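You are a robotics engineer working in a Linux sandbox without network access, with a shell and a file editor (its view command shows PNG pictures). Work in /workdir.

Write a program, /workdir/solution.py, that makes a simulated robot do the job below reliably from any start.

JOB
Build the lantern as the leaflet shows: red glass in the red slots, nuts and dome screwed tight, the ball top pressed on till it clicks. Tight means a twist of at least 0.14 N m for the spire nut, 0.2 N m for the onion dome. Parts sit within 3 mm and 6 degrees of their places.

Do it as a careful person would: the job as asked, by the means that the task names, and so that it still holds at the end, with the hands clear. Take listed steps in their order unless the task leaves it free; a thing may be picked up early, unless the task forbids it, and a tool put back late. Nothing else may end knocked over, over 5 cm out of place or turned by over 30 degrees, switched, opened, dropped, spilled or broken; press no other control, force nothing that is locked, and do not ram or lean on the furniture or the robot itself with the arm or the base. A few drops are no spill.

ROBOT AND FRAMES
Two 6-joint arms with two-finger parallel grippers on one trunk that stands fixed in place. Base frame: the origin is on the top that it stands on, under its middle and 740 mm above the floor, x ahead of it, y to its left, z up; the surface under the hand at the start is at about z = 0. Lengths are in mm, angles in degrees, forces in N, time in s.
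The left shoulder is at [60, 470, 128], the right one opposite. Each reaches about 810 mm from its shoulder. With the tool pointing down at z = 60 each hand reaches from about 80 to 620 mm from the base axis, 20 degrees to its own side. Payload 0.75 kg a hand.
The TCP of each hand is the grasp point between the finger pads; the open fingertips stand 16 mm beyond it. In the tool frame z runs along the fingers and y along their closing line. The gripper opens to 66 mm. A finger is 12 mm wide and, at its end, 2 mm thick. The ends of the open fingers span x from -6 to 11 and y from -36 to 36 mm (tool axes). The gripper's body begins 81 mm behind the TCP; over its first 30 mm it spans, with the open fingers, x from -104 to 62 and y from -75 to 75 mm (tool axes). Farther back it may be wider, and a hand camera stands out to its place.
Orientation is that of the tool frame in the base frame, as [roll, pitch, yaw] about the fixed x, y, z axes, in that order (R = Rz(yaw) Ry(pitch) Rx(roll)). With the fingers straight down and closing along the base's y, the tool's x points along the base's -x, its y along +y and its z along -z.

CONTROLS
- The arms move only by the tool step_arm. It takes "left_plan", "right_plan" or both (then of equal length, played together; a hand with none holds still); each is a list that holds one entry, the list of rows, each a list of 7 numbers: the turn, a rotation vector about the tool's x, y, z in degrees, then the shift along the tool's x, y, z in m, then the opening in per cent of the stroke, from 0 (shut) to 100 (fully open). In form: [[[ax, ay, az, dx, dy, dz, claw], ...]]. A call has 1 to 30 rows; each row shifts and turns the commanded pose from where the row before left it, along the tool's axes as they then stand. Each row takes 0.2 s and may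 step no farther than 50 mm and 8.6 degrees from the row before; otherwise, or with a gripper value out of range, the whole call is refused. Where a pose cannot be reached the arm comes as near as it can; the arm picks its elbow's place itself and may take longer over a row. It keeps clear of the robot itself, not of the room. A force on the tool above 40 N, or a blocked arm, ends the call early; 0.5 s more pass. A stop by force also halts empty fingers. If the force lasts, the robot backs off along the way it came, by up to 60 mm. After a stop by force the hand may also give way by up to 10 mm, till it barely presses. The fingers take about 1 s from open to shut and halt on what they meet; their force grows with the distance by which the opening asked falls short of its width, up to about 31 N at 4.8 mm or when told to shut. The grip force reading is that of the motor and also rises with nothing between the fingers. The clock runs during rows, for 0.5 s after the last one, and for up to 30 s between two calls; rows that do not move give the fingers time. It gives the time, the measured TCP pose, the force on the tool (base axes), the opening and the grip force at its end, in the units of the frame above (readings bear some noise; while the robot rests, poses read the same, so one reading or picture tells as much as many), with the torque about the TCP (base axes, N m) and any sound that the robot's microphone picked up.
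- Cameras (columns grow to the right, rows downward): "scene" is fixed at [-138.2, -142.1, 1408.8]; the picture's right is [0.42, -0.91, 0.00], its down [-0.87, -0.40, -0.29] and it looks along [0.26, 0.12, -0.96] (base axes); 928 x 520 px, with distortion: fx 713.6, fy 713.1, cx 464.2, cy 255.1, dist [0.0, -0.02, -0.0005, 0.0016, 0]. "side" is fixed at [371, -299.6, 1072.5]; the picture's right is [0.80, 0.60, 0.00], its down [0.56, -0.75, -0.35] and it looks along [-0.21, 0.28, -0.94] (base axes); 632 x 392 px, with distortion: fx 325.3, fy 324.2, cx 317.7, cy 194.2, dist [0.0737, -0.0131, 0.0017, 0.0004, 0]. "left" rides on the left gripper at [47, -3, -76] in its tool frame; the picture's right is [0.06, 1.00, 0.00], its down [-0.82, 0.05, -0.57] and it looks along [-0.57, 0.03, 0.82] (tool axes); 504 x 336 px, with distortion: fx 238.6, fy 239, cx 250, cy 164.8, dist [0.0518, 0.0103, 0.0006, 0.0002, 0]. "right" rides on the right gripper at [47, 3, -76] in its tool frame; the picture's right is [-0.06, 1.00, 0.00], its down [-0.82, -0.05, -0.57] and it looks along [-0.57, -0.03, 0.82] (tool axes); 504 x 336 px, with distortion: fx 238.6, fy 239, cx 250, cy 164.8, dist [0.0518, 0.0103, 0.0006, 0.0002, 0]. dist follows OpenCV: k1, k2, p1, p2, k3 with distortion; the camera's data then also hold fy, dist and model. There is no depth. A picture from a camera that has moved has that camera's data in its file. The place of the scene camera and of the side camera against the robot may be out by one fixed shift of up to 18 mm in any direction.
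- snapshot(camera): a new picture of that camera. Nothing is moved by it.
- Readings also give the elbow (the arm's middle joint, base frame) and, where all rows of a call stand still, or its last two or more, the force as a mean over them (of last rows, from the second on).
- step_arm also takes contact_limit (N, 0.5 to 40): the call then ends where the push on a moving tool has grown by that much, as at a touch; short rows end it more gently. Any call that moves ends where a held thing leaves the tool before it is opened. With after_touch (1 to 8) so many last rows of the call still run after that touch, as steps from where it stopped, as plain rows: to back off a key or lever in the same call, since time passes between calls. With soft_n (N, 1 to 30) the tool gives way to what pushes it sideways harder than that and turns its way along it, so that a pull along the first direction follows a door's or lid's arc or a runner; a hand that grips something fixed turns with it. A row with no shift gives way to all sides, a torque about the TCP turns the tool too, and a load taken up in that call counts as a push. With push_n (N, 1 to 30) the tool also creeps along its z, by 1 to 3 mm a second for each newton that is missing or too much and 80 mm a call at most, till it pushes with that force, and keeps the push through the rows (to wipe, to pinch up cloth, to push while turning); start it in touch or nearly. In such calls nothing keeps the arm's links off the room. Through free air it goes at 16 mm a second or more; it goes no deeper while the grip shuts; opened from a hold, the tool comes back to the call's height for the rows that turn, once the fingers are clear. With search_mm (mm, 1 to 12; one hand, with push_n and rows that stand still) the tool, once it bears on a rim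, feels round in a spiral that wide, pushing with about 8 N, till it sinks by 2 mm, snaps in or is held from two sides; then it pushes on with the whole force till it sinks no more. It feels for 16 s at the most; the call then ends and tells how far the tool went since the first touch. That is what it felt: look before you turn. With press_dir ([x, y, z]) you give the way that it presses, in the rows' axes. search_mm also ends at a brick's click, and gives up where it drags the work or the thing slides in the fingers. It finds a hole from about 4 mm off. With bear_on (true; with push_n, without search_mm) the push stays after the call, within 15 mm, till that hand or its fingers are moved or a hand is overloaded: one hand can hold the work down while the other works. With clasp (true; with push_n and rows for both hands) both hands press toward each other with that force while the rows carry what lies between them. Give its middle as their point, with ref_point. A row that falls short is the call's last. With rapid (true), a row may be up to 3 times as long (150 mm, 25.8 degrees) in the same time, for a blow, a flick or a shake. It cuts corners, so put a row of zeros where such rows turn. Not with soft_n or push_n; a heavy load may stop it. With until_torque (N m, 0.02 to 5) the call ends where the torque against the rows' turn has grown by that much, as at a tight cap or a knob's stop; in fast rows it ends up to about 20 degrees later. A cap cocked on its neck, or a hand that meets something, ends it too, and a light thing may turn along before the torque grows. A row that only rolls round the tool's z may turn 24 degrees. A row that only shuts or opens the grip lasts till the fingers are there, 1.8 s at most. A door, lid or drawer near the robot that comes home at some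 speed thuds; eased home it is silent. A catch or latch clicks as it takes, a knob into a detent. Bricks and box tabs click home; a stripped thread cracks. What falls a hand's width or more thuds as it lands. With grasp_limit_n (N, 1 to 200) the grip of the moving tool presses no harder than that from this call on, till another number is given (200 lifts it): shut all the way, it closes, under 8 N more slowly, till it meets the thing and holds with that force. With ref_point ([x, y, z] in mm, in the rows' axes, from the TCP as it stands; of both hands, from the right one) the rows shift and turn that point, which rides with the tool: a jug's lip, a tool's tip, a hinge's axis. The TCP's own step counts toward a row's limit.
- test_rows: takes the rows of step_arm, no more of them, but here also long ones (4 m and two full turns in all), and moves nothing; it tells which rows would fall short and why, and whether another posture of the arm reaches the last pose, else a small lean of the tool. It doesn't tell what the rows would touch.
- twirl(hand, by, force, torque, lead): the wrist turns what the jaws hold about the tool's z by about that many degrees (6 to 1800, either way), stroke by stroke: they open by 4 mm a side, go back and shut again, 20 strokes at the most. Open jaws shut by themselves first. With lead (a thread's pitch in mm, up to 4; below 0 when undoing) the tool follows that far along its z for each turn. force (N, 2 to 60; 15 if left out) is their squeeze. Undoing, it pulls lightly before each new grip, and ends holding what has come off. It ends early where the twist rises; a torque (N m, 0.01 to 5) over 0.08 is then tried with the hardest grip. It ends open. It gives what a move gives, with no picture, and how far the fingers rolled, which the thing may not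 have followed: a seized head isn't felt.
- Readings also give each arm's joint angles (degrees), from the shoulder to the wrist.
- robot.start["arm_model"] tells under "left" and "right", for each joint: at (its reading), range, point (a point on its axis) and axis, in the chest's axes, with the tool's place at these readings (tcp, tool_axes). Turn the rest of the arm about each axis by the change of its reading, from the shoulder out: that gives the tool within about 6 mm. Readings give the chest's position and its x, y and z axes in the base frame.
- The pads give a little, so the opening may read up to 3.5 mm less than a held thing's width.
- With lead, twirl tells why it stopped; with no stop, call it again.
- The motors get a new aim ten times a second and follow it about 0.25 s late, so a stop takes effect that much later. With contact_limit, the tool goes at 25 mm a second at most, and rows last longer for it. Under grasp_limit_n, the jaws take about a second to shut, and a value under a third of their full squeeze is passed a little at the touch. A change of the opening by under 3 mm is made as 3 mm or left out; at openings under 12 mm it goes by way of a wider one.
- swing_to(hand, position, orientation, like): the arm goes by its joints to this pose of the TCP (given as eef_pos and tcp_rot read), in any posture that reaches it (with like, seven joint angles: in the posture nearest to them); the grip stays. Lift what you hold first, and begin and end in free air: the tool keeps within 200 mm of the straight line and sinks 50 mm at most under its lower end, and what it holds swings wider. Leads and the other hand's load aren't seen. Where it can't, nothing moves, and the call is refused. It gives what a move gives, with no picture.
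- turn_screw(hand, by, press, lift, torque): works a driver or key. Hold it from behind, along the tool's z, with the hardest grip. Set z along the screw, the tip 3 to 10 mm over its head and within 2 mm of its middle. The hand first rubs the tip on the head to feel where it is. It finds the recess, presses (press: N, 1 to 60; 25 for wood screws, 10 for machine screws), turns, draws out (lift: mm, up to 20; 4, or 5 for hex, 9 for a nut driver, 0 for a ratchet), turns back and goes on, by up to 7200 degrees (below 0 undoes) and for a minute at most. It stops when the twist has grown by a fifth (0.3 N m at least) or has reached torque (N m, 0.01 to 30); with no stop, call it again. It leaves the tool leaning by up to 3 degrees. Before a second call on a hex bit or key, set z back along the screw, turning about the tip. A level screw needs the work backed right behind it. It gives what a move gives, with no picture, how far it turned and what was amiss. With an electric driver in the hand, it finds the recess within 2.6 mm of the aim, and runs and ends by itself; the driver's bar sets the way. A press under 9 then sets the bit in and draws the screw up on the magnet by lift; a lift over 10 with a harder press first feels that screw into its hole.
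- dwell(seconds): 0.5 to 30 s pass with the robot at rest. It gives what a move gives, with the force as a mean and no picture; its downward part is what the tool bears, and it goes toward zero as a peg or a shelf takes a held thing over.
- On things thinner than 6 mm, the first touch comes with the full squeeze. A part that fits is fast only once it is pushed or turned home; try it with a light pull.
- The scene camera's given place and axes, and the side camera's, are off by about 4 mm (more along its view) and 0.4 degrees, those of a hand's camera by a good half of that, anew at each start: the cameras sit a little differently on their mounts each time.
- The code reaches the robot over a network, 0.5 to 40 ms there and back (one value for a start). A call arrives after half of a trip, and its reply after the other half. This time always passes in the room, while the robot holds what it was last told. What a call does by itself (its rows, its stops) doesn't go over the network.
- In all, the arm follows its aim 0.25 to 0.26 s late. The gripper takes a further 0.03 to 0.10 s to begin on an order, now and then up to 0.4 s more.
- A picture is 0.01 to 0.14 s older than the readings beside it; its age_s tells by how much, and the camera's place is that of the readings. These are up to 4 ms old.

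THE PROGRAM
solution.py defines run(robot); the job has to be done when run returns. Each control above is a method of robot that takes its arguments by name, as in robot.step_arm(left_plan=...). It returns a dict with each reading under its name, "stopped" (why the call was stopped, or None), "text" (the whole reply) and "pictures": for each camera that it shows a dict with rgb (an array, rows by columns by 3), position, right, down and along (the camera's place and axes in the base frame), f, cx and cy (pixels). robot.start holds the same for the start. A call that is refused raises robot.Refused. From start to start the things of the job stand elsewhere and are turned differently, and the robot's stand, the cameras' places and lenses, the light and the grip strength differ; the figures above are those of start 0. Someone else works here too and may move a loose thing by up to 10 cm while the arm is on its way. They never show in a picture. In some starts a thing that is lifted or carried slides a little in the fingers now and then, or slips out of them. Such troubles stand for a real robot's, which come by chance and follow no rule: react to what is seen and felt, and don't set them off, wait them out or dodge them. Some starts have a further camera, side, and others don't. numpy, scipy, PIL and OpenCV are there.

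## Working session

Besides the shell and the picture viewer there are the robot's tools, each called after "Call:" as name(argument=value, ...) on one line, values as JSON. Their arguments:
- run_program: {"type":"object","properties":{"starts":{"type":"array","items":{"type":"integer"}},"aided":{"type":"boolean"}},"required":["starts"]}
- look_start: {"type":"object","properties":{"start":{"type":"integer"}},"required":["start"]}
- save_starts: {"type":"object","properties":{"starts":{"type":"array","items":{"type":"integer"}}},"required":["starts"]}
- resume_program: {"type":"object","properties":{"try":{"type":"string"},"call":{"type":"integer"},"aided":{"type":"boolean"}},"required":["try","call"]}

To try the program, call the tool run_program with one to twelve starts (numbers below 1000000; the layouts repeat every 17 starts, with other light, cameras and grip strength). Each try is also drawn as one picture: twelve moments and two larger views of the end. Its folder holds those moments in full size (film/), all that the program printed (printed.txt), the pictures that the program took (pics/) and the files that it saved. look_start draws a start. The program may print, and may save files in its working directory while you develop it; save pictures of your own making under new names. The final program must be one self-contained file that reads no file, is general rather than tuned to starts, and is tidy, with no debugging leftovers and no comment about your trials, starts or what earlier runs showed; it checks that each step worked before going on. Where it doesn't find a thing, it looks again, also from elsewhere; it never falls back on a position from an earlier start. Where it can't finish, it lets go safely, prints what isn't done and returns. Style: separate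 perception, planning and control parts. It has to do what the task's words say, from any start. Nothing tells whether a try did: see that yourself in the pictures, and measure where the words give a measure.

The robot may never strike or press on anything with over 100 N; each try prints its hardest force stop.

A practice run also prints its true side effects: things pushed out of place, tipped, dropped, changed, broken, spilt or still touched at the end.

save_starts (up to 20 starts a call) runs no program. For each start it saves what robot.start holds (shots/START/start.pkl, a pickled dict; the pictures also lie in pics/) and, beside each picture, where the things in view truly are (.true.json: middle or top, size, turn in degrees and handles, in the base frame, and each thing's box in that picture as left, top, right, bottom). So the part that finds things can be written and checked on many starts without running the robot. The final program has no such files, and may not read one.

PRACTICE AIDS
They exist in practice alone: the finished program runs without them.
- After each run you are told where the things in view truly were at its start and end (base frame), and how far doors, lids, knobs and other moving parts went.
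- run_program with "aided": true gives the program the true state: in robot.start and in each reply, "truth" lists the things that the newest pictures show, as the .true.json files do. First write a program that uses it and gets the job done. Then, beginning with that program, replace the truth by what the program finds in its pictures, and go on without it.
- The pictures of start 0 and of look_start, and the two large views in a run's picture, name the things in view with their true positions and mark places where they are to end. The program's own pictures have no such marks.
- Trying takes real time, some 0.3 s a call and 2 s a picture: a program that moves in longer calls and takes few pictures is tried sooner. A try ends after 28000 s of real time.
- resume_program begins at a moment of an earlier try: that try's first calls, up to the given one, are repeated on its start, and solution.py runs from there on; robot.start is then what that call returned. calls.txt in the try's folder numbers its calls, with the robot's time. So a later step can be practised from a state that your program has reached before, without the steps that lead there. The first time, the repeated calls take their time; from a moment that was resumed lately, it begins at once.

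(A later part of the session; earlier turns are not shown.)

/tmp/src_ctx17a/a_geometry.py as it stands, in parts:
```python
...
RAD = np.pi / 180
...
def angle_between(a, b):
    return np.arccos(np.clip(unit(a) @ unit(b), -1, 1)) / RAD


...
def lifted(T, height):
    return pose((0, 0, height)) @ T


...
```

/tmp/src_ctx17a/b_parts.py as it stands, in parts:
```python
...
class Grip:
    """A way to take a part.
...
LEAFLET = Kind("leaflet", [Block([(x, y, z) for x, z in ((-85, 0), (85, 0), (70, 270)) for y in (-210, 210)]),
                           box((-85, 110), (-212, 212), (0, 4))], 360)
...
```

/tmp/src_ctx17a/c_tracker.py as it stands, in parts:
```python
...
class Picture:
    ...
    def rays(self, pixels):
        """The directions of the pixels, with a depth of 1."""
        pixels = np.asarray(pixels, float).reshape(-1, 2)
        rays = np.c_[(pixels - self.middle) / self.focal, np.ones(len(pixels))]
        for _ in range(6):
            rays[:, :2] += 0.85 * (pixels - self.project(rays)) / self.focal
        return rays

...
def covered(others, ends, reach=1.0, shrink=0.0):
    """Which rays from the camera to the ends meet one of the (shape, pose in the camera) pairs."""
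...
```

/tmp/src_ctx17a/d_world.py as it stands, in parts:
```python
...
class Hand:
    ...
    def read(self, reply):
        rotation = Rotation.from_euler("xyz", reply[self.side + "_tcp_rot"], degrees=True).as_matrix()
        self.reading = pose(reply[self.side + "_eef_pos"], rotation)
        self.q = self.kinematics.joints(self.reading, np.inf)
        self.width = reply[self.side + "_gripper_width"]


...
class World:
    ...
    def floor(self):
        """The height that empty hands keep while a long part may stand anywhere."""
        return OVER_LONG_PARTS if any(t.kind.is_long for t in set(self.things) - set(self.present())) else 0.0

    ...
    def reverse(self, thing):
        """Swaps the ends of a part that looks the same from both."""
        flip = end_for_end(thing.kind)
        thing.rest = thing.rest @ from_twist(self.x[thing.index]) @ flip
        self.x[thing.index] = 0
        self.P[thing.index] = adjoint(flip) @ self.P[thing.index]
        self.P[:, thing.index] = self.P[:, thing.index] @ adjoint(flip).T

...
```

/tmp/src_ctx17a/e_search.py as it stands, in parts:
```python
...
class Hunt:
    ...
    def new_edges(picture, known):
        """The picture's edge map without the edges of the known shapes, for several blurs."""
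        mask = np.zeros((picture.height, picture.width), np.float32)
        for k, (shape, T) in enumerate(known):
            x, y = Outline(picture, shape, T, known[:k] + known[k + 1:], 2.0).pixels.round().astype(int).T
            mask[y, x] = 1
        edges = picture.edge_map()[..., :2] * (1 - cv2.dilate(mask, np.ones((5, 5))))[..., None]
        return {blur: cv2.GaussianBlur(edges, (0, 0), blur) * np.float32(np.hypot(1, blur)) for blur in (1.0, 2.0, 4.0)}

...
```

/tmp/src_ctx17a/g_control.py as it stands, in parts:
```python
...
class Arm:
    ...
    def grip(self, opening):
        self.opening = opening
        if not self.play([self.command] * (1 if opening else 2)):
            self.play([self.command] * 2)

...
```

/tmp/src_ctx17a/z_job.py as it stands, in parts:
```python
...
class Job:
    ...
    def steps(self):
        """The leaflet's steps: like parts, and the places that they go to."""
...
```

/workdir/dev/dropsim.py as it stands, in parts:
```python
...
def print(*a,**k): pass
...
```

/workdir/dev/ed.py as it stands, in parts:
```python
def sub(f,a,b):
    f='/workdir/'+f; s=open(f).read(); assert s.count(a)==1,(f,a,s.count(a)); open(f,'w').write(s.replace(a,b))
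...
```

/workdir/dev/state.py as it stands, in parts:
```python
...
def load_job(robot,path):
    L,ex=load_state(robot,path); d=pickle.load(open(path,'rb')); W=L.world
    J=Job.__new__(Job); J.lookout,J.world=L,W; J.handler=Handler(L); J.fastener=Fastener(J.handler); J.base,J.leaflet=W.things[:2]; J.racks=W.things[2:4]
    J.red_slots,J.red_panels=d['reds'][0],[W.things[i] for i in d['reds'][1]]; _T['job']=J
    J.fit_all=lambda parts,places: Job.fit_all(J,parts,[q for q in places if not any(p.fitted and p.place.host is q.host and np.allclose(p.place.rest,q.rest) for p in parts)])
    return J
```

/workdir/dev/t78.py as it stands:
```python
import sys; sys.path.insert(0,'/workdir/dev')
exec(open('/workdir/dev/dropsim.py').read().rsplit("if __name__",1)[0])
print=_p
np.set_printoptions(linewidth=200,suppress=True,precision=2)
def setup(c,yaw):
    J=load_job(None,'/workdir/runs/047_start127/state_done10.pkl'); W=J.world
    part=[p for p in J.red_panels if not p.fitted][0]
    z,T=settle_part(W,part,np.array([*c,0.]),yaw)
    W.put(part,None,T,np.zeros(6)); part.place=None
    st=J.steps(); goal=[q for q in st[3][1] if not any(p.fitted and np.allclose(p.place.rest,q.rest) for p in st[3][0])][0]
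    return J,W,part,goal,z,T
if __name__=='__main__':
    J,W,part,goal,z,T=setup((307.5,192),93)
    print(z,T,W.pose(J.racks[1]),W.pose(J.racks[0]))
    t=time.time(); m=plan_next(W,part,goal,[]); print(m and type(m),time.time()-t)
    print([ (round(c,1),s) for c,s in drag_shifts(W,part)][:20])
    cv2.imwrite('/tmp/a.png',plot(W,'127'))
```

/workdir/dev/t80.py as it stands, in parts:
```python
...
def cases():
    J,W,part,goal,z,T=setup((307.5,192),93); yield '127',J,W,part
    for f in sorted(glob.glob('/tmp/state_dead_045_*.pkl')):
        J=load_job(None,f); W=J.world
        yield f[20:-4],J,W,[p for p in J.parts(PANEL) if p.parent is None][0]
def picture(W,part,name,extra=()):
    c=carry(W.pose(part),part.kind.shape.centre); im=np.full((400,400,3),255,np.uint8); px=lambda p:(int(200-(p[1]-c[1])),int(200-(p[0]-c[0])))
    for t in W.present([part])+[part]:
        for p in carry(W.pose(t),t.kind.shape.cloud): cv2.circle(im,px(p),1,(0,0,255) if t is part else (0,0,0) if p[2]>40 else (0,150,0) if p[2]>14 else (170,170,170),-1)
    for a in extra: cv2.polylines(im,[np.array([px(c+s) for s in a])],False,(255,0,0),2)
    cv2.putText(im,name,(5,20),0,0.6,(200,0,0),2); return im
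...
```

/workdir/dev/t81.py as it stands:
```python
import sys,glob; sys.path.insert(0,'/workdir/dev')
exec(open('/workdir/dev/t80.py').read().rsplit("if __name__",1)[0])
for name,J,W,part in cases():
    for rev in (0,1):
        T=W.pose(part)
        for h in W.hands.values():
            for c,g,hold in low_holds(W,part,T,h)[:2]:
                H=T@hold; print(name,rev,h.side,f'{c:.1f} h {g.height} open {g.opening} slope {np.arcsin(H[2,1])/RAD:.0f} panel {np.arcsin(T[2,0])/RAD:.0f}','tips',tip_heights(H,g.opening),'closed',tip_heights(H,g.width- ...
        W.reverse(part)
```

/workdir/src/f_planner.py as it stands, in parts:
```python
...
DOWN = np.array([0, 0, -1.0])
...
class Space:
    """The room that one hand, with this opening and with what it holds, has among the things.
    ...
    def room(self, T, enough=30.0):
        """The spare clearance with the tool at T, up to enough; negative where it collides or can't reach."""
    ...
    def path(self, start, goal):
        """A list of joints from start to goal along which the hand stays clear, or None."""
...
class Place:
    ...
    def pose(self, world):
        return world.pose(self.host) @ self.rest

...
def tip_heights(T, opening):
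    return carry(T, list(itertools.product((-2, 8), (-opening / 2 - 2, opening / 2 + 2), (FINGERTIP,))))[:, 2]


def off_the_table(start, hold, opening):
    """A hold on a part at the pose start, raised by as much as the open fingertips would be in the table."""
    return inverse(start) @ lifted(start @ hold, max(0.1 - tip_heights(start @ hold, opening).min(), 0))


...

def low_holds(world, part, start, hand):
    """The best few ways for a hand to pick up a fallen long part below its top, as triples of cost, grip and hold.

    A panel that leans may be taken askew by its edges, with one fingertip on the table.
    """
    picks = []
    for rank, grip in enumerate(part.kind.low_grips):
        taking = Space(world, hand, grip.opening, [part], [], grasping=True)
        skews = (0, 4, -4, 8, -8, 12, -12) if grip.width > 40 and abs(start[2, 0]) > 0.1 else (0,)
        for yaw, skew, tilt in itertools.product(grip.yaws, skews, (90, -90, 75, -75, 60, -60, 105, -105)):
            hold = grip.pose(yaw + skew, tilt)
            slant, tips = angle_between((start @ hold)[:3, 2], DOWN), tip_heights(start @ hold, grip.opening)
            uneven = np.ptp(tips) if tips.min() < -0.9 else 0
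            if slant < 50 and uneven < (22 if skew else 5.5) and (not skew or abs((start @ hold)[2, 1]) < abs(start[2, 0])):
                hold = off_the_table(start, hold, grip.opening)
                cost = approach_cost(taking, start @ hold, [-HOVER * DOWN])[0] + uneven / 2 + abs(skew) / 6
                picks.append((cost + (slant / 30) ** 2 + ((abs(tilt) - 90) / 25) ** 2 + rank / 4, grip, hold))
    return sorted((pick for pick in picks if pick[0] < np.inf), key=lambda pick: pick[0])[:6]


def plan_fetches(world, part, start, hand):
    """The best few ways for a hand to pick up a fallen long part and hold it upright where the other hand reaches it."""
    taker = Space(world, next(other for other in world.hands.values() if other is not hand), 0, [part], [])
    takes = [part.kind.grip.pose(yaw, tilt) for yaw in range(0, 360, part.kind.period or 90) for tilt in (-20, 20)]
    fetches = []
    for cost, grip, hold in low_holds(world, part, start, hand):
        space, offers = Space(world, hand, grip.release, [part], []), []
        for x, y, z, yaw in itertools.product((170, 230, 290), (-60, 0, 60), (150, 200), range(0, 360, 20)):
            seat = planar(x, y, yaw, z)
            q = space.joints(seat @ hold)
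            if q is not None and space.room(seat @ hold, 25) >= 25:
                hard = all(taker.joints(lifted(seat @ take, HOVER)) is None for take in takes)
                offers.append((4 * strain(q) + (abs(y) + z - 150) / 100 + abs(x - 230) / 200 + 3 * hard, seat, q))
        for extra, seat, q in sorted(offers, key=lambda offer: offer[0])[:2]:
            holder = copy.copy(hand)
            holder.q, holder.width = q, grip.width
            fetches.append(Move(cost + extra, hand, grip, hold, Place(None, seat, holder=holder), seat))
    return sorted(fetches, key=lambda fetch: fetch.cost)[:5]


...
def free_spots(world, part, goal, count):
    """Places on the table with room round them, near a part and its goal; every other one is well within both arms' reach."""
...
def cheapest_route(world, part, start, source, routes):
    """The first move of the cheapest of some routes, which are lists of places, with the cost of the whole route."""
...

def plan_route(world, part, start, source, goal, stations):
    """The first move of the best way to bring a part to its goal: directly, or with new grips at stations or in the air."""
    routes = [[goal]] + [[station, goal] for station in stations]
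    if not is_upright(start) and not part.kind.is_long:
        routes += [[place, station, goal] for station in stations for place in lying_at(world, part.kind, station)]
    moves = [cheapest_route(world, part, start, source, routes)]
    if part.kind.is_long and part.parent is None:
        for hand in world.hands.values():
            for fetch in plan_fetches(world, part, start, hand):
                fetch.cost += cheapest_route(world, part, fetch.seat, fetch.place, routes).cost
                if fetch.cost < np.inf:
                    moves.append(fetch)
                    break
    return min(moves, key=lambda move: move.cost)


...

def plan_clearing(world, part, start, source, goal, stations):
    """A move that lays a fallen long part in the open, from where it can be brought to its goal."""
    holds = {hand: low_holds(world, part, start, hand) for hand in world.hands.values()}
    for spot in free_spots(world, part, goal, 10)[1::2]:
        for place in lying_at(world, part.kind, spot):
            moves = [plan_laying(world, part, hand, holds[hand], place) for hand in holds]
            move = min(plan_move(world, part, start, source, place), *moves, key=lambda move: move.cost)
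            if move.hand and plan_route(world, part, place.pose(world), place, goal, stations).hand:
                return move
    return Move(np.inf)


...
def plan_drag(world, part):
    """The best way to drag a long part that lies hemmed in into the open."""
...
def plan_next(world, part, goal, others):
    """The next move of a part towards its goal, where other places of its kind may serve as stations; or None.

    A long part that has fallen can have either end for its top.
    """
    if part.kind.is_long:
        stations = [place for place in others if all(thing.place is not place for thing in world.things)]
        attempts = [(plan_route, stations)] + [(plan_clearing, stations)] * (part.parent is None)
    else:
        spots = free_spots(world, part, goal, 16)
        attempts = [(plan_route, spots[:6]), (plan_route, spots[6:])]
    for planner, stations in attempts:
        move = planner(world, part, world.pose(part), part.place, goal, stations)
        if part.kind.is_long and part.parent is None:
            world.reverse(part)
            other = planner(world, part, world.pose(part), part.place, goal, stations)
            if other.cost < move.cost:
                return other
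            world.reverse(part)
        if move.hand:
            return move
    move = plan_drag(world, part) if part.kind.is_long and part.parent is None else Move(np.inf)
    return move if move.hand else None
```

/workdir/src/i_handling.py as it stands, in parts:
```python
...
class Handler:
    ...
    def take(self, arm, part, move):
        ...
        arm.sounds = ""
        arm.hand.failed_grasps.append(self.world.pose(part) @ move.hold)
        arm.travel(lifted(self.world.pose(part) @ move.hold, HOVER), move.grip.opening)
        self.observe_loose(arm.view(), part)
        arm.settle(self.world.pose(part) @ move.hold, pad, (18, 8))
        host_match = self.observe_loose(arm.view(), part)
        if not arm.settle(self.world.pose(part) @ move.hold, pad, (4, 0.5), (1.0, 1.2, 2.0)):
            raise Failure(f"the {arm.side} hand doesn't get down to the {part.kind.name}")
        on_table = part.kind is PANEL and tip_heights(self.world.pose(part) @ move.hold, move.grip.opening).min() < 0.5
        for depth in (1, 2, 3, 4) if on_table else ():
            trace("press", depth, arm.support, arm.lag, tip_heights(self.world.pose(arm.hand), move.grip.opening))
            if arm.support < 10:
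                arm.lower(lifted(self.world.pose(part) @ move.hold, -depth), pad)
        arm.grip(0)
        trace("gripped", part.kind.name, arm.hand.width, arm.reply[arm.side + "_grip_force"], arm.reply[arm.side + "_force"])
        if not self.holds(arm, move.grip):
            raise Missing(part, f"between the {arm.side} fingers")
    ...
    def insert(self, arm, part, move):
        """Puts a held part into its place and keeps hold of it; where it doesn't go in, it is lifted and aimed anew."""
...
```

```bash
cd /workdir && export OMP_NUM_THREADS=1 OPENBLAS_NUM_THREADS=1 && cat > dev/t83.py <<'E'
import sys,glob; sys.path.insert(0,'/workdir/dev')
exec(open('/workdir/dev/t80.py').read().rsplit("if __name__",1)[0])
J=load_job(None,'/workdir/runs/048_start127/state_lying.pkl'); W=J.world; part=[p for p in J.red_panels if not p.fitted][0]
st=J.steps(); goal=[q for q in st[3][1] if not any(p.fitted and np.allclose(p.place.rest,q.rest) for p in st[3][0])][0]
h=W.hands['left']; print(W.pose(part),W.floor())
for rev in (0,1):
  T=W.pose(part)
  for c,g,hold in low_holds(W,part,T,h):
      H=T@hold; print(rev,f'{c:.1f} h {g.height} open {g.opening} slope {np.arcsin(H[2,1])/RAD:.0f} panel {np.arcsin(T[2,0])/RAD:.0f}','tips',tip_heights(H,g.opening),'closed',tip_heights(H,g.width-4))
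  for height in (44,28,12):
    g=Grip(height,44.6,5,(90,270),8); sp=Space(W,h,g.opening,[part],[],grasping=True); sp2=Space(W,h,g.opening,[part],[])
    for yaw in g.yaws:
      for tilt in (90,-90):
        row=[]
        for skew in (-12,-8,-4,0,4,8,12):
            hold=off_the_table(T,g.pose(yaw+skew,tilt),g.opening); H=T@hold
            if H[2,2]<0 and abs(H[2,1])<=abs(T[2,0])+0.01: row.append(f'{np.arcsin(H[2,1])/RAD:.0f}: {sp.room(H,8):.1f}/{sp2.room(H,8):.1f}/{sp.room(lifted(H,45),8):.1f}')
        if row: print(rev,height,yaw,tilt,row)
  print([(f.cost,cheapest_route(W,part,f.seat,f.place,[[goal]]).cost) for f in plan_fetches(W,part,T,h)])
  W.reverse(part)
E
python3 dev/t83.py
```

```text
[[ -0.95  -0.3   -0.05 309.29]
 [ -0.05   0.01   1.   145.2 ]
 [ -0.3    0.95  -0.03  10.89]
 [  0.     0.     0.     1.  ]] 0.0
0 44 90 -90 ['17: -0.4/-0.4/8.0', '13: -2.1/-1.5/8.0', '9: -4.9/-2.7/8.0', '5: -5.9/-3.4/8.0']
0 44 270 90 ['-17: 0.2/0.2/8.0', '-13: -2.1/-0.4/8.0', '-9: -4.9/-1.3/8.0', '-5: -5.9/-2.9/8.0']
0 28 90 -90 ['17: 0.0/1.0/8.0', '13: -2.4/-0.4/8.0', '9: -4.7/-2.9/8.0', '5: -5.5/-3.0/8.0']
0 28 270 90 ['-17: 0.0/0.3/8.0', '-13: -2.4/-0.9/8.0', '-9: -4.7/-2.9/8.0', '-5: -5.5/-3.0/8.0']
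0 12 90 -90 ['17: -0.4/2.3/8.0', '13: -2.8/-0.2/8.0', '9: -4.5/-1.1/8.0', '5: -5.3/-1.9/8.0']
0 12 270 90 ['-17: -0.4/2.3/8.0', '-13: -2.8/-0.2/8.0', '-9: -4.5/-1.1/8.0', '-5: -5.3/-1.9/8.0']
[]
1 44 90 90 ['5: -5.9/-2.9/8.0', '9: -4.8/-1.2/8.0', '13: -2.0/0.3/8.0', '17: 0.4/0.4/8.0']
1 44 270 -90 ['-5: -5.9/-1.1/8.0', '-9: -4.8/-0.6/8.0', '-13: -2.0/0.3/8.0', '-17: 0.4/0.4/8.0']
1 28 90 90 ['5: -5.5/-1.4/8.0', '9: -4.5/-1.4/8.0', '13: -1.6/-0.9/8.0', '17: -1.0/-1.0/8.0']
1 28 270 -90 ['-5: -5.5/-1.4/8.0', '-9: -4.5/-1.4/8.0', '-13: -1.6/-1.4/8.0', '-17: -1.5/-1.5/8.0']
1 12 90 90 ['5: -4.2/-3.6/8.0', '9: -4.2/-2.8/8.0', '13: -2.9/-2.9/8.0', '17: -3.0/-3.0/8.0']
1 12 270 -90 ['-5: -4.2/-2.7/8.0', '-9: -4.2/-2.8/8.0', '-13: -3.1/-3.1/8.0', '-17: -3.3/-3.3/8.0']
[]
```

```bash
cd /workdir && export OMP_NUM_THREADS=1 OPENBLAS_NUM_THREADS=1 && python3 - <<'E'
exec(open('/workdir/dev/ed.py').read())
sub('src/f_planner.py','''        taking = Space(world, hand, grip.opening, [part], [], grasping=True)
        skews = (0, 4, -4, 8, -8, 12, -12) if grip.width > 40 and abs(start[2, 0]) > 0.1 else (0,)
        for yaw, skew, tilt in itertools.product(grip.yaws, skews, (90, -90, 75, -75, 60, -60, 105, -105)):
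            hold = grip.pose(yaw + skew, tilt)
            slant, tips = angle_between((start @ hold)[:3, 2], DOWN), tip_heights(start @ hold, grip.opening)
            uneven = np.ptp(tips) if tips.min() < -0.9 else 0
            if slant < 50 and uneven < (22 if skew else 5.5) and (not skew or abs((start @ hold)[2, 1]) < abs(start[2, 0])):
''','''        leans = grip.width > 40 and abs(start[2, 0]) > 0.1
        taking = Space(world, hand, grip.opening, [part], [], grasping=not leans)
        skews = np.copysign((0, 4, 8, 12), start[2, 0] * start[2, 1]) if leans else (0,)
        for yaw, skew, tilt in itertools.product(grip.yaws, skews, (90, -90, 75, -75, 60, -60, 105, -105)):
            hold = grip.pose(yaw + skew, tilt)
            slant, tips = angle_between((start @ hold)[:3, 2], DOWN), tip_heights(start @ hold, grip.opening)
            uneven = np.ptp(tips) if tips.min() < -0.9 else 0
            if slant < 50 and uneven < (22 if leans else 5.5):
''')
E
python3 dev/t83.py | grep -v "'"; python3 dev/t81.py | head -8
```

```text
[[ -0.95  -0.3   -0.05 309.29]
 [ -0.05   0.01   1.   145.2 ]
 [ -0.3    0.95  -0.03  10.89]
 [  0.     0.     0.     1.  ]] 0.0
0 11.9 h 12 open 52.6 slope 17 panel -17 tips [ 0.39 17.11  0.1  16.82] closed [ 2.16 15.34  1.87 15.05]
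0 12.4 h 28 open 52.6 slope 17 panel -17 tips [ 0.39 17.11  0.1  16.82] closed [ 2.16 15.34  1.87 15.05]
0 13.1 h 12 open 62.6 slope 17 panel -17 tips [ 0.39 20.07  0.1  19.77] closed [ 3.64 16.82  3.35 16.52]
0 13.4 h 12 open 52.6 slope -17 panel -17 tips [16.82  0.1  17.11  0.39] closed [15.05  1.87 15.34  2.16]
0 13.7 h 12 open 52.6 slope 17 panel -17 tips [ 2.85 19.57  0.1  16.82] closed [ 4.63 17.8   1.87 15.05]
0 13.8 h 44 open 52.6 slope -17 panel -17 tips [16.82  0.1  17.11  0.39] closed [15.05  1.87 15.34  2.16]
[(np.float64(12.192642372141568), np.float64(6.496713080991405)), (np.float64(12.708355190444694), np.float64(6.496713080991405)), (np.float64(13.438550395389655), np.float64(6.496713080991405)), (np.float64(13.693926149981062), np.float64(6.496713080991405)), (np.float64(13.70389206400059), np.float64(4.9291596336510395))]
1 12.6 h 44 open 52.6 slope 17 panel -17 tips [ 0.39 17.11  0.1  16.82] closed [ 2.16 15.34  1.87 15.05]
1 13.5 h 44 open 52.6 slope 17 panel -17 tips [ 0.1  16.82  2.29 19.01] closed [ 1.87 15.05  4.06 17.24]
1 13.6 h 44 open 52.6 slope -17 panel -17 tips [16.82  0.1  17.11  0.39] closed [15.05  1.87 15.34  2.16]
1 14.7 h 44 open 52.6 slope 17 panel -17 tips [ 2.85 19.57  0.1  16.82] closed [ 4.63 17.8   1.87 15.05]
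1 16.3 h 44 open 52.6 slope -17 panel -17 tips [19.01  2.29 16.82  0.1 ] closed [17.24  4.06 15.05  1.87]
1 17.0 h 44 open 52.6 slope 17 panel -17 tips [ 0.1  16.82  4.62 21.34] closed [ 1.87 15.05  6.39 19.57]
[(np.float64(12.612935603273927), np.float64(5.5319102163877965)), (np.float64(12.933471513984735), np.float64(6.496713080991405)), (np.float64(13.468426046434901), inf), (np.float64(13.468426046434901), inf), (np.float64(13.560245364115849), np.float64(4.9291596336510395))]
127 0 left 14.0 h 12 open 52.6 slope 23 panel -23 tips [ 0.1  21.76  0.1  21.76] closed [ 2.4  19.46  2.4  19.46]
127 0 left 14.6 h 28 open 52.6 slope 23 panel -23 tips [ 0.1  21.76  0.1  21.76] closed [ 2.4  19.46  2.4  19.46]
start116_4 0 left 12.2 h 44 open 52.6 slope 20 panel 20 tips [ 0.1  19.46  0.1  19.46] closed [ 2.15 17.41  2.15 17.41]
start116_4 0 left 12.5 h 44 open 52.6 slope -20 panel 20 tips [19.46  0.1  19.46  0.1 ] closed [17.41  2.15 17.41  2.15]
start116_4 1 left 12.0 h 28 open 52.6 slope 20 panel 20 tips [ 0.1  19.46  0.1  19.46] closed [ 2.15 17.41  2.15 17.41]
start116_4 1 left 12.4 h 44 open 52.6 slope 20 panel 20 tips [ 0.1  19.46  0.1  19.46] closed [ 2.15 17.41  2.15 17.41]
start119_6 1 left 5.0 h 12 open 52.6 slope 7 panel 7 tips [10.2  17.56 11.92 19.28] closed [10.98 16.78 12.7  18.5 ]
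start119_6 1 left 5.4 h 12 open 52.6 slope -7 panel 7 tips [19.28 11.92 17.56 10.2 ] closed [18.5  12.7  16.78 10.98]
```

```bash
cd /workdir && export OMP_NUM_THREADS=1 OPENBLAS_NUM_THREADS=1 && python3 - <<'E'
exec(open('/workdir/dev/ed.py').read())
sub('src/f_planner.py','np.copysign((0, 4, 8, 12), start[2, 0] * start[2, 1])','np.copysign((0, 4, 8, 12), -start[2, 0] * start[2, 1])')
E
python3 dev/t83.py | grep -v "'"; python3 dev/t81.py | head -4;  python3 dev/mkresume.py 047_start127 done10 "" "[a.resync() for a in job.lookout.arms]; p=[p for p in job.red_panels if not p.fitted][0]; job.world.put(p,None,job.world.pose(p),np.zeros(6)); job.lookout.find([job.world.lose(p)]); save_state(job.lookout,'lying'); job.fit_all(*job.steps()[3])"
```

```text
[[ -0.95  -0.3   -0.05 309.29]
 [ -0.05   0.01   1.   145.2 ]
 [ -0.3    0.95  -0.03  10.89]
 [  0.     0.     0.     1.  ]] 0.0
0 11.7 h 12 open 62.6 slope 13 panel -17 tips [ 0.39 15.58  0.1  15.29] closed [ 2.9  13.07  2.61 12.78]
0 11.9 h 12 open 52.6 slope 17 panel -17 tips [ 0.39 17.11  0.1  16.82] closed [ 2.16 15.34  1.87 15.05]
0 12.2 h 12 open 62.6 slope -13 panel -17 tips [15.29  0.1  15.58  0.39] closed [12.78  2.61 13.07  2.9 ]
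0 12.4 h 28 open 52.6 slope 17 panel -17 tips [ 0.39 17.11  0.1  16.82] closed [ 2.16 15.34  1.87 15.05]
0 13.1 h 12 open 62.6 slope 17 panel -17 tips [ 0.39 20.07  0.1  19.77] closed [ 3.64 16.82  3.35 16.52]
0 13.4 h 12 open 52.6 slope 13 panel -17 tips [ 2.9  15.81  0.1  13.01] closed [ 4.27 14.44  1.47 11.64]
[(np.float64(12.192642372141568), np.float64(6.496713080991405)), (np.float64(12.466668952488197), np.float64(6.496713080991405)), (np.float64(12.708355190444694), np.float64(6.496713080991405)), (np.float64(13.134900363377245), np.float64(5.339754433353484)), (np.float64(13.379903589378195), np.float64(5.5319102163877965))]
1 11.3 h 44 open 52.6 slope 13 panel -17 tips [ 0.39 13.3   0.1  13.01] closed [ 1.76 11.93  1.47 11.64]
1 11.8 h 44 open 52.6 slope -13 panel -17 tips [13.01  0.1  13.3   0.39] closed [11.64  1.47 11.93  1.76]
1 12.2 h 44 open 52.6 slope 9 panel -17 tips [ 2.94 11.97  0.1   9.14] closed [ 3.89 11.01  1.06  8.18]
1 12.6 h 44 open 52.6 slope 17 panel -17 tips [ 0.39 17.11  0.1  16.82] closed [ 2.16 15.34  1.87 15.05]
1 12.9 h 44 open 52.6 slope 13 panel -17 tips [ 2.9  15.81  0.1  13.01] closed [ 4.27 14.44  1.47 11.64]
1 13.5 h 44 open 52.6 slope 17 panel -17 tips [ 0.1  16.82  2.29 19.01] closed [ 1.87 15.05  4.06 17.24]
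[(np.float64(11.30898157011488), np.float64(5.5319102163877965)), (np.float64(11.608981570114882), np.float64(4.431011301379015)), (np.float64(11.784050042143535), np.float64(4.9291596336510395)), (np.float64(11.784050042143535), np.float64(5.5319102163877965)), (np.float64(12.612935603273927), np.float64(5.5319102163877965))]
127 0 left 12.5 h 12 open 62.6 slope 15 panel -23 tips [ 0.1  16.78  0.1  16.78] closed [ 2.85 14.02  2.85 14.02]
127 0 left 12.7 h 12 open 52.6 slope 18 panel -23 tips [ 0.1  18.06  0.1  18.06] closed [ 2.   16.16  2.   16.16]
127 1 left 14.0 h 44 open 52.6 slope 18 panel -23 tips [ 0.1  18.06  0.1  18.06] closed [ 2.   16.16  2.   16.16]
127 1 left 14.2 h 44 open 52.6 slope 15 panel -23 tips [ 2.61 16.78  0.1  14.27] closed [ 4.11 15.27  1.6  12.77]
call 398
```

Call:
resume_program(try="046_start127", call=414, aided=true)

```text
start 127: the program ran to its end; ended at 902 s after 173 calls; force stops 0; side effects: none; picture: runs/049_start127/film.png
truly, at the start (base frame, mm): lantern base middle [264.0, -51.0, 63.0], turned -108.0 degrees; candle socket middle [449.0, -252.0, 14.0], turned -155.0 degrees; short candle middle [419.0, -118.0, 29.0], turned 29.0 degrees; lantern column middle [268.0, 368.0, 60.0], turned -97.0 degrees; pierced brass panel middle [370.0, 376.0, 59.0], turned -33.0 degrees; lantern column middle [262.0, 318.0, 60.0], turned -97.0 degrees; red glass panel middle [363.0, 226.0, 59.0], turned -33.0 degrees; lantern column middle [257.0, 268.0, 60.0], turned -97.0 degrees; pierced brass panel middle [368.0, 326.0, 59.0], turned -33.0 degrees; lantern column middle [251.0, 219.0, 60.0], turned -97.0 degrees; red glass panel middle [361.0, 176.0, 59.0], turned -33.0 degrees; lantern column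 middle [245.0, 169.0, 60.0], turned -97.0 degrees; pierced brass panel middle [365.0, 276.0, 59.0], turned -33.0 degrees; lantern column middle [240.0, 119.0, 60.0], turned -97.0 degrees; red glass panel middle [358.0, 126.0, 59.0], turned -33.0 degrees; lantern roof middle [307.0, -429.0, 14.0], turned -74.0 degrees
truly, at the end (base frame, mm): lantern base middle [264.0, -51.0, 63.0], turned -108.0 degrees; candle socket middle [263.0, -51.0, 30.0], turned -152.0 degrees; short candle middle [262.0, -50.0, 57.0], turned 26.0 degrees; lantern column middle [223.0, -5.0, 64.0], turned -154.0 degrees; pierced brass panel middle [370.0, 376.0, 59.0], turned -33.0 degrees; lantern column middle [283.0, 8.0, 64.0], turned -123.0 degrees; red glass panel middle [281.0, -72.0, 40.0], turned 138.0 degrees; lantern column middle [203.0, -63.0, 64.0], turned -123.0 degrees; pierced brass panel middle [368.0, 326.0, 59.0], turned -33.0 degrees; lantern column middle [324.0, -38.0, 64.0], turned -110.0 degrees; red glass panel middle [226.0, -86.0, 63.0], turned -48.0 degrees; lantern column middle [244.0, -110.0, 64.0], turned -137.0 degrees; pierced brass panel middle [366.0, 276.0, 59.0], turned -33.0 degrees; lantern column middle [305.0, -97.0, 64.0], turned -109.0 degrees; red glass panel middle [315.0, -69.0, 63.0], turned -108.0 degrees; lantern roof middle [307.0, -429.0, 14.0], turned -74.0 degrees
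troubles 4 | [172 889s] PRINT Stopped: no panel can be brought to its place | [173 902s] real 263.15 cpu 71.74 MB 390
```

```bash
cd /workdir; grep -v "fit \|review\|settle" runs/049_start127/trace.txt | cut -c1-240 | head -90
```

```text
[8 601s] hunt panel 3316.42 [307.12 192.1    9.54] [ 0.06 -1.    0.05]
[14 614s] HUNTED panel 3439.66 match 0.88 shares [0.84, 0.94, 0.95] [306.64 192.     9.62] tilt 88.26 head -87.23 TRUE red glass panel [312.0, 192.0, 9.0] yaw 3.0 tilt 92 z [0.0, 18.0]
[14 614s] CHECKPOINT lying call 14
[14 614s] move panel left 17.15 tilt 90.00 grip 44 44.60 5 direct False [230.   0. 150.]
[20 624s] PRINT Trouble: the left hand doesn't get down to the panel.
[20 624s] TROUBLE the left hand doesn't get down to the panel [306.91 191.62   8.92] ['take'] TRUE red glass panel [312.0, 192.0, 9.0] yaw 3.0 tilt 92 z [0.0, 18.0]
[20 624s] CHECKPOINT trouble20 call 20
[27 632s] move panel left 16.84 tilt 90.00 grip 44 44.60 5 direct False [230.   0. 150.]
[35 649s] PRINT Trouble: the left hand doesn't get down to the panel.
[35 649s] TROUBLE the left hand doesn't get down to the panel [306.86 192.41   8.8 ] ['take'] TRUE red glass panel [312.0, 192.0, 9.0] yaw 3.0 tilt 92 z [0.0, 18.0]
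[35 649s] CHECKPOINT trouble35 call 35
[42 657s] move panel left 18.80 tilt 90.00 grip 12 44.60 5 direct False [290.   0. 150.]
[53 672s] press 1 -0.20 0.65 [ 0.25 17.26 -0.07 16.93]
[54 673s] press 2 -5.90 0.62 [ 0.53 17.34  0.2  17.01]
[55 674s] press 3 1.10 1.62 [ 0.48 17.39  0.12 17.03]
[56 674s] press 4 10.80 2.22 [ 0.02 17.13 -0.32 16.78]
[57 676s] gripped panel 43.10 20.00 [0.7, -1.8, 7.0]
[58 677s] lifted 43.10 [307.66 144.49  42.78]
[60 684s] offered [288.39   0.98 148.08] [-0.02 -0.02  1.  ] [-40.71  62.37  48.84 -83.18 106.04 -68.7 ]
[60 684s] move panel right 5.20 tilt 20.00 grip 83 2.40 9 direct True [247.59   2.32  16.52]
[68 694s] gripped panel 1.40 20.70 [5.1, 8.4, -0.4]
[71 700s] lifted 1.40 [291.53   0.84 150.77]
[75 704s] DROPPED panel lift [291.22  -4.17 177.91]
[75 704s] PRINT Trouble: the panel is not in the right hand.
[75 704s] TROUBLE the panel is not in the right hand [288.14  -5.49 224.79] ['_insert2', 'check_width'] TRUE red glass panel [315.0, -69.0, 63.0] yaw -108.0 tilt 0 z [16.0, 110.0]
[75 704s] CHECKPOINT trouble75 call 75
[83 715s] hunt panel 269.54 [ 166.3  -134.49   28.18] [-0.77 -0.64  0.01]
[89 728s] HUNTED panel 315.55 match 0.00 shares [None, None, None] [122.69 -31.82  71.47] tilt 78.24 head 93.20 TRUE red glass panel [226.0, -86.0, 63.0] yaw -48.0 tilt 3 z [16.0, 110.0]
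[89 728s] hunt panel 360.11 [225.   297.38  42.34] [-0.25  0.86  0.45]
[96 742s] HUNTED panel 127.91 match 0.30 shares [None, None, None] [240.23 333.1   29.4 ] tilt 89.71 head 82.95 TRUE pierced brass panel [368.0, 326.0, 59.0] yaw -33.0 tilt 3 z [12.0, 106.0]
[96 742s] hunt panel 355.90 [-44.02 210.22  21.58] [ 0.15 -0.98  0.12]
[102 762s] HUNTED panel 369.34 match 0.27 shares [0.65, 0.71, 0.31] [-84.47 203.2   25.21] tilt 89.97 head -90.78 TRUE red glass panel [226.0, -86.0, 63.0] yaw -48.0 tilt 3 z [16.0, 110.0]
[102 762s] CHECKPOINT noway102 call 102
[102 762s] PRINT Trouble: the left arm has no clear way.
[134 813s] hunt panel -20.91 [305.29 -74.17  49.28] [ 0.01 -0.    1.  ]
[134 813s] hunt panel 1.51 [703.61 387.38  27.36] [-0.43 -0.85  0.31]
[134 813s] hunt panel 0.89 [698.15 398.33  31.04] [-0.46 -0.83  0.32]
[140 835s] hunt panel 270.76 [414.73 -84.87  85.62] [ 0.62 -0.74  0.26]
[146 848s] HUNTED panel 266.71 match 0.73 shares [None, None, None] [ 543.22 -120.3    60.47] tilt 53.05 head -8.01 TRUE red glass panel [315.0, -69.0, 63.0] yaw -108.0 tilt 0 z [16.0, 110.0]
[146 848s] move panel right 6.26 tilt 75.00 grip 40 2.40 -8 direct False [230.   0. 150.]
[158 866s] gripped panel 0.00 15.40 [-21.4, -18.2, -0.7]
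[158 866s] PRINT Trouble: the panel is not between the right fingers.
[158 866s] TROUBLE the panel is not between the right fingers [ 567.94 -124.36   58.3 ] ['take'] TRUE red glass panel [315.0, -69.0, 63.0] yaw -108.0 tilt 0 z [16.0, 110.0]
[158 866s] CHECKPOINT trouble158 call 158
[160 869s] tight exit 25.00 -3.11 6
[166 878s] hunt panel 597.43 [536.04 -68.46  28.92] [ 0.   -1.    0.05]
[168 885s] tight exit 25.00 -inf 6
[172 889s] HUNTED panel 927.89 match 0.87 shares [None, None, None] [544.16 -23.48  47.41] tilt 85.82 head -89.26 TRUE red glass panel [315.0, -69.0, 63.0] yaw -108.0 tilt 0 z [16.0, 110.0]
[172 889s] CHECKPOINT noroute172 call 172
[172 889s] PRINT no arm can bring this panel to that place
[172 889s] PRINT Stopped: no panel can be brought to its place
[173 902s] CHECKPOINT end call 173
[173 902s] real 263.15 cpu 71.74 MB 390
```

View /workdir/runs/049_start127/film.png

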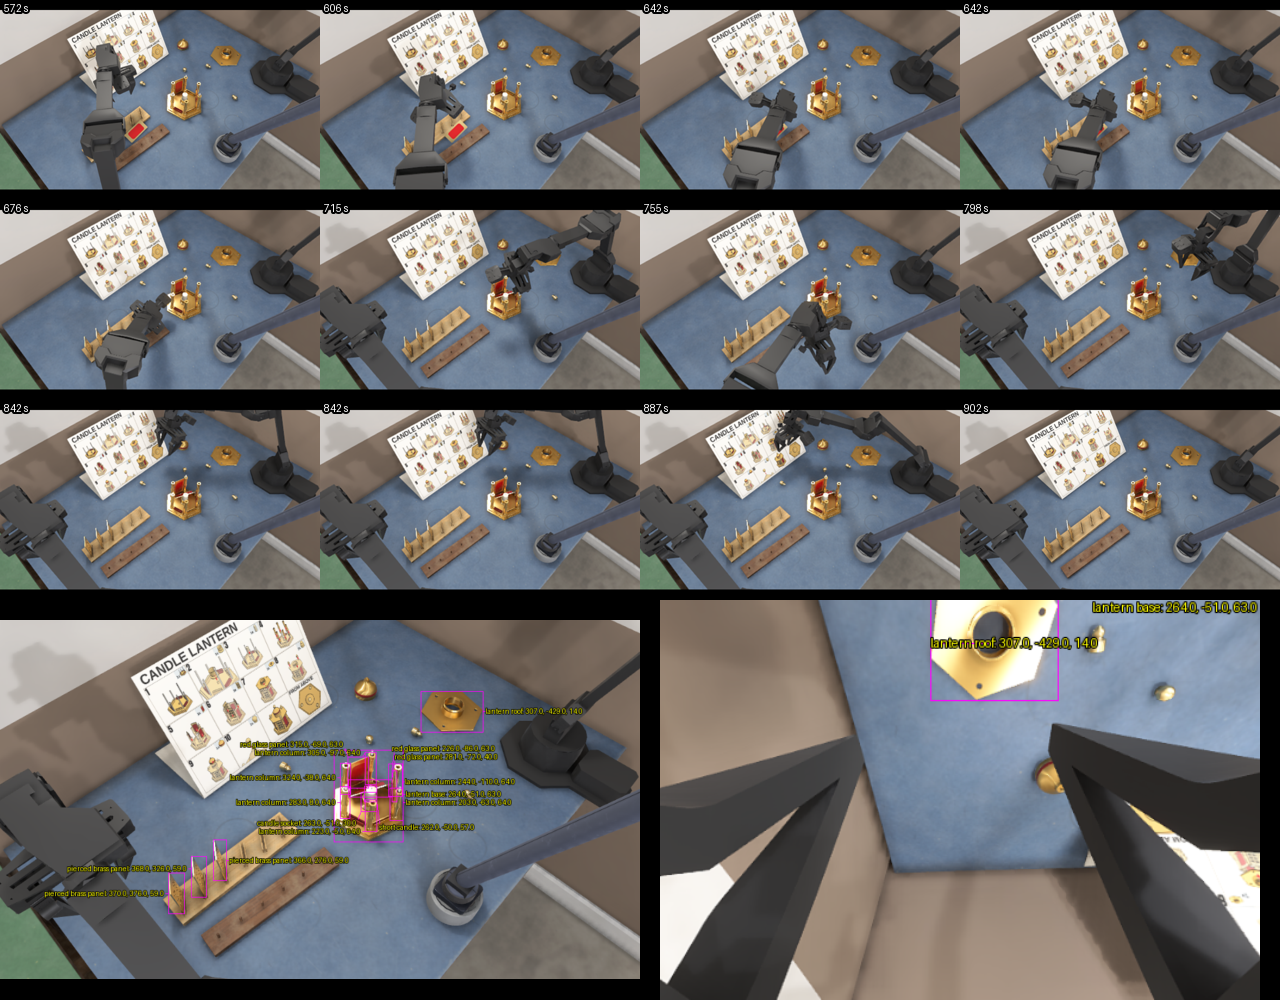

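```bash
cd /workdir && export OMP_NUM_THREADS=1 OPENBLAS_NUM_THREADS=1 && python3 - <<'E'
exec(open('/workdir/dev/ed.py').read())
f='src/f_planner.py'
sub(f,'def low_holds(world, part, start, hand):','def low_holds(world, part, start, hand, askew=False):')
sub(f,'''    A panel that leans may be taken askew by its edges, with one fingertip on the table.
''','''    With askew, a panel that leans may be taken by its edges with one fingertip on the table and one over what it leans on.
''')
sub(f,'leans = grip.width > 40 and abs(start[2, 0]) > 0.1','leans = askew and grip.width > 40 and abs(start[2, 0]) > 0.05')
sub(f,'def plan_fetches(world, part, start, hand):','def plan_fetches(world, part, start, hand, askew):')
sub(f,'for cost, grip, hold in low_holds(world, part, start, hand):','for cost, grip, hold in low_holds(world, part, start, hand, askew):')
sub(f,'def plan_route(world, part, start, source, goal, stations):','def plan_route(world, part, start, source, goal, stations, askew=False):')
sub(f,'for fetch in plan_fetches(world, part, start, hand):','for fetch in plan_fetches(world, part, start, hand, askew):')
sub(f,'''def plan_clearing(world, part, start, source, goal, stations):
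    """A move that lays a fallen long part in the open, from where it can be brought to its goal."""
''','''def plan_clearing(world, part, goal, stations):
    """A move that lays a fallen long part in the open, from where it can be brought to its goal."""
    start, source = world.pose(part), part.place
''')
s=open(f).read(); i=s.index('    if part.kind.is_long:\n        stations = [place for place in others')
s=s[:i]+'''    def route(stations, askew=False):
        return plan_route(world, part, world.pose(part), part.place, goal, stations, askew)

    fallen = part.kind.is_long and part.parent is None
    if part.kind.is_long:
        free = [place for place in others if all(thing.place is not place for thing in world.things)]
        attempts = [lambda: route(free)]
        if fallen:
            attempts += [lambda: plan_clearing(world, part, goal, free), lambda: plan_drag(world, part),
                         lambda: route(free, askew=True)]
    else:
        spots = free_spots(world, part, goal, 16)
        attempts = [lambda: route(spots[:6]), lambda: route(spots[6:])]
    for attempt in attempts:
        move = attempt()
        if fallen:
            world.reverse(part)
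            other = attempt()
            if other.cost < move.cost:
                return other
            world.reverse(part)
        if move.hand:
            return move
    return None
'''
open(f,'w').write(s)
sub('src/i_handling.py','move.grip.opening).min() < 0.5','move.grip.opening).min() < 1.5')
f='src/e_search.py'
sub(f,'''        """The picture's edge map without the edges of the known shapes, for several blurs."""
        mask = np.zeros((picture.height, picture.width), np.float32)
''','''        """The picture's edge map without the edges of the known shapes and of the leaflet's print, for several blurs."""
        pixels = np.dstack(np.meshgrid(np.arange(picture.width), np.arange(picture.height)))
        leaflets = [(shape, T) for shape, T in known if shape is LEAFLET.shape]
        mask = covered(leaflets, picture.rays(pixels), 2000).reshape(pixels.shape[:2]).astype(np.float32)
''')
E
sed -n '/^def covered/,/^def /p' src/*.py; sed -n '/def in_view/,/^    def /p' src/d_world.py;  sed -n '/def reverse/,/^    def /p' src/d_world.py; python3 dev/mkresume.py 047_start127 done10 "_DROP['p']=0" "[a.resync() for a in job.lookout.arms]; p=[p for p in job.red_panels if not p.fitted][0]; job.world.put(p,None,job.world.pose(p),np.zeros(6)); job.lookout.find([job.world.lose(p)]); save_state(job.lookout,'lying'); job.fit_all(*job.steps()[3])"
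```

```text
def covered(others, ends, reach=1.0, shrink=0.0):
    """Which rays from the camera to the ends meet one of the (shape, pose in the camera) pairs."""
    result = np.zeros(len(ends), bool)
    for shape, T in others:
        back = inverse(T)
        result |= shape.hit(back[:3, 3], carry(back, ends), reach, shrink)
    return result


def within(others, points):
    def in_view(self, view, without=()):
        """Pairs of shape and pose in the camera, for all that a view may show."""
        back = inverse(self.pose(view.hand.camera, view))
        return [(shape, back @ T) for shape, T in self.fingers(view.hand, view) + self.solids(view, without, view.hand)]

    def shows(self, view, thing):
    def reverse(self, thing):
        """Swaps the ends of a part that looks the same from both."""
        flip = end_for_end(thing.kind)
        thing.rest = thing.rest @ from_twist(self.x[thing.index]) @ flip
        self.x[thing.index] = 0
        self.P[thing.index] = adjoint(flip) @ self.P[thing.index]
        self.P[:, thing.index] = self.P[:, thing.index] @ adjoint(flip).T

    def change_posture(self, hand):
call 398
```

Call:
resume_program(try="046_start127", call=414, aided=true)

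```text
start 127: the program ran to its end; ended at 759 s after 85 calls; force stops 0; side effects: none; picture: runs/050_start127/film.png
truly, at the start (base frame, mm): lantern base middle [264.0, -51.0, 63.0], turned -108.0 degrees; candle socket middle [449.0, -252.0, 14.0], turned -155.0 degrees; short candle middle [419.0, -118.0, 29.0], turned 29.0 degrees; lantern column middle [268.0, 368.0, 60.0], turned -97.0 degrees; pierced brass panel middle [370.0, 376.0, 59.0], turned -33.0 degrees; lantern column middle [262.0, 318.0, 60.0], turned -97.0 degrees; red glass panel middle [363.0, 226.0, 59.0], turned -33.0 degrees; lantern column middle [257.0, 268.0, 60.0], turned -97.0 degrees; pierced brass panel middle [368.0, 326.0, 59.0], turned -33.0 degrees; lantern column middle [251.0, 219.0, 60.0], turned -97.0 degrees; red glass panel middle [361.0, 176.0, 59.0], turned -33.0 degrees; lantern column middle [245.0, 169.0, 60.0], turned -97.0 degrees; pierced brass panel middle [365.0, 276.0, 59.0], turned -33.0 degrees; lantern column middle [240.0, 119.0, 60.0], turned -97.0 degrees; red glass panel middle [358.0, 126.0, 59.0], turned -33.0 degrees; lantern roof middle [307.0, -429.0, 14.0], turned -74.0 degrees
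truly, at the end (base frame, mm): lantern base middle [264.0, -51.0, 63.0], turned -108.0 degrees; candle socket middle [264.0, -51.0, 30.0], turned -153.0 degrees; short candle middle [265.0, -50.0, 57.0], turned 28.0 degrees; lantern column middle [222.0, -5.0, 64.0], turned -155.0 degrees; pierced brass panel middle [371.0, 375.0, 59.0], turned -32.0 degrees; lantern column middle [284.0, 8.0, 64.0], turned -121.0 degrees; red glass panel middle [252.0, 2.0, 63.0], turned 12.0 degrees; lantern column middle [203.0, -63.0, 64.0], turned -123.0 degrees; pierced brass panel middle [369.0, 325.0, 59.0], turned -32.0 degrees; lantern column middle [324.0, -38.0, 64.0], turned -110.0 degrees; red glass panel middle [227.0, -86.0, 63.0], turned -48.0 degrees; lantern column middle [245.0, -110.0, 64.0], turned -124.0 degrees; pierced brass panel middle [367.0, 275.0, 59.0], turned -32.0 degrees; lantern column middle [305.0, -97.0, 64.0], turned -109.0 degrees; red glass panel middle [316.0, -69.0, 63.0], turned -108.0 degrees; lantern roof middle [307.0, -429.0, 14.0], turned -74.0 degrees
troubles 2 | [84 754s] CHECKPOINT done11 call 84 | [85 759s] real 156.42 cpu 54.73 MB 204
```

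```bash
cd /workdir; grep -v "fit \|review\|settle" runs/050_start127/trace.txt | cut -c1-200 | head -40; export OMP_NUM_THREADS=1 OPENBLAS_NUM_THREADS=1; cat > dev/t84.py <<'E'
import sys,glob; sys.path.insert(0,'/workdir/dev')
exec(open('/workdir/dev/t80.py').read().rsplit("if __name__",1)[0])
for name,J,W,part in cases():
    st=J.steps()[3 if part in J.red_panels else 4]; free=[q for q in st[1] if not any(p.fitted and np.allclose(p.place.rest,q.rest) for p in st[0])]
    t=time.time(); m=plan_next(W,part,free[0],free[1:]); print(name,m and (type(m).__name__,round(m.cost,1)),f'{time.time()-t:.0f}s',flush=True)
E
python3 dev/t84.py
```

```text
[8 601s] hunt panel 3310.17 [306.72 192.87   9.7 ] [ 0.07 -1.    0.06]
[14 614s] HUNTED panel 3385.31 match 0.87 shares [0.84, 0.95, 0.95] [306.83 191.98   9.64] tilt 88.31 head -87.30 TRUE red glass panel [312.0, 192.0, 9.0] yaw 3.0 tilt 92 z [0.0, 18.0]
[14 614s] CHECKPOINT lying call 14
[14 614s] move panel left 17.00 tilt 90.00 grip 44 44.60 5 direct False [230.   0. 150.]
[20 636s] PRINT Trouble: the left hand doesn't get down to the panel.
[20 636s] TROUBLE the left hand doesn't get down to the panel [307.14 191.62   8.85] ['take'] TRUE red glass panel [312.0, 192.0, 9.0] yaw 3.0 tilt 92 z [0.0, 18.0]
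[20 636s] CHECKPOINT trouble20 call 20
[27 645s] move panel left 16.55 tilt 90.00 grip 44 44.60 5 direct False [230.   0. 150.]
[35 674s] PRINT Trouble: the left hand doesn't get down to the panel.
[35 674s] TROUBLE the left hand doesn't get down to the panel [306.97 192.44   8.76] ['take'] TRUE red glass panel [312.0, 192.0, 9.0] yaw 3.0 tilt 91 z [0.0, 17.0]
[35 674s] CHECKPOINT trouble35 call 35
[42 682s] move panel left 18.59 tilt 90.00 grip 12 44.60 5 direct False [290.   0. 150.]
[49 707s] press 1 6.00 1.40 [ 0.99 17.6   0.71 17.32]
[50 708s] press 2 9.10 2.10 [ 0.23 16.74 -0.03 16.48]
[51 709s] press 3 12.80 3.00 [ 0.12 16.63 -0.15 16.36]
[51 709s] press 4 12.80 3.00 [ 0.12 16.63 -0.15 16.36]
[52 710s] gripped panel 43.10 19.80 [-1.4, -2.2, 7.5]
[53 712s] lifted 43.10 [309.96 145.34  43.39]
[55 718s] offered [290.18   1.99 147.41] [ 0.   -0.02  1.  ] [-40.65  62.33  48.95 -83.16 105.99 -68.28]
[55 718s] move panel right 5.74 tilt 20.00 grip 83 2.40 9 direct True [247.63   2.43  16.54]
[64 729s] gripped panel 1.40 19.50 [4.0, 7.1, 7.6]
[67 736s] lifted 1.40 [291.47   2.69 144.18]
[71 743s] held 1.40 [ 1.04  1.12 -0.    0.4  -2.78  0.39]
[74 745s] held 1.40 [ 0.07  1.12 -1.34  0.41 -1.77  0.27]
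[78 749s] sink 4.00 reached 5.92 [-0.55  0.41  1.92  0.27 -0.11 -0.07] [1.8, 4.4, 5.5]
[79 750s] sink -2.00 reached 3.86 [-0.21  2.05  5.86  0.67 -0.27  0.05] [0.6, 7.7, 14.7]
[80 750s] across [-0.2  -1.94  3.87]
[84 754s] placed panel [-0.82 -0.33 -1.01 -0.34 -0.12 -0.11]
[84 754s] DONE 11 panel [246.52   1.86  62.52] TRUE red glass panel [252.0, 2.0, 63.0] yaw 12.0 tilt 0 z [16.0, 110.0]
[84 754s] CHECKPOINT done11 call 84
[85 759s] CHECKPOINT end call 85
[85 759s] real 156.42 cpu 54.73 MB 204
127 ('Move', np.float64(19.5)) 15s
start108_3 None 14s
start108_5 None 13s
start116_4 ('Move', np.float64(16.8)) 13s
start117_5 None 9s
start118_3 None 9s
start119_2 ('Move', np.float64(11.8)) 16s
start119_6 ('Move', np.float64(11.5)) 16s
start120_2 ('Move', np.float64(8.4)) 18s
start120_6 ('Move', np.float64(9.7)) 15s
start121_2 ('Drag', np.float64(0.3)) 14s
start122_6 ('Move', np.float64(11.8)) 9s
start125_6 None 13s
```

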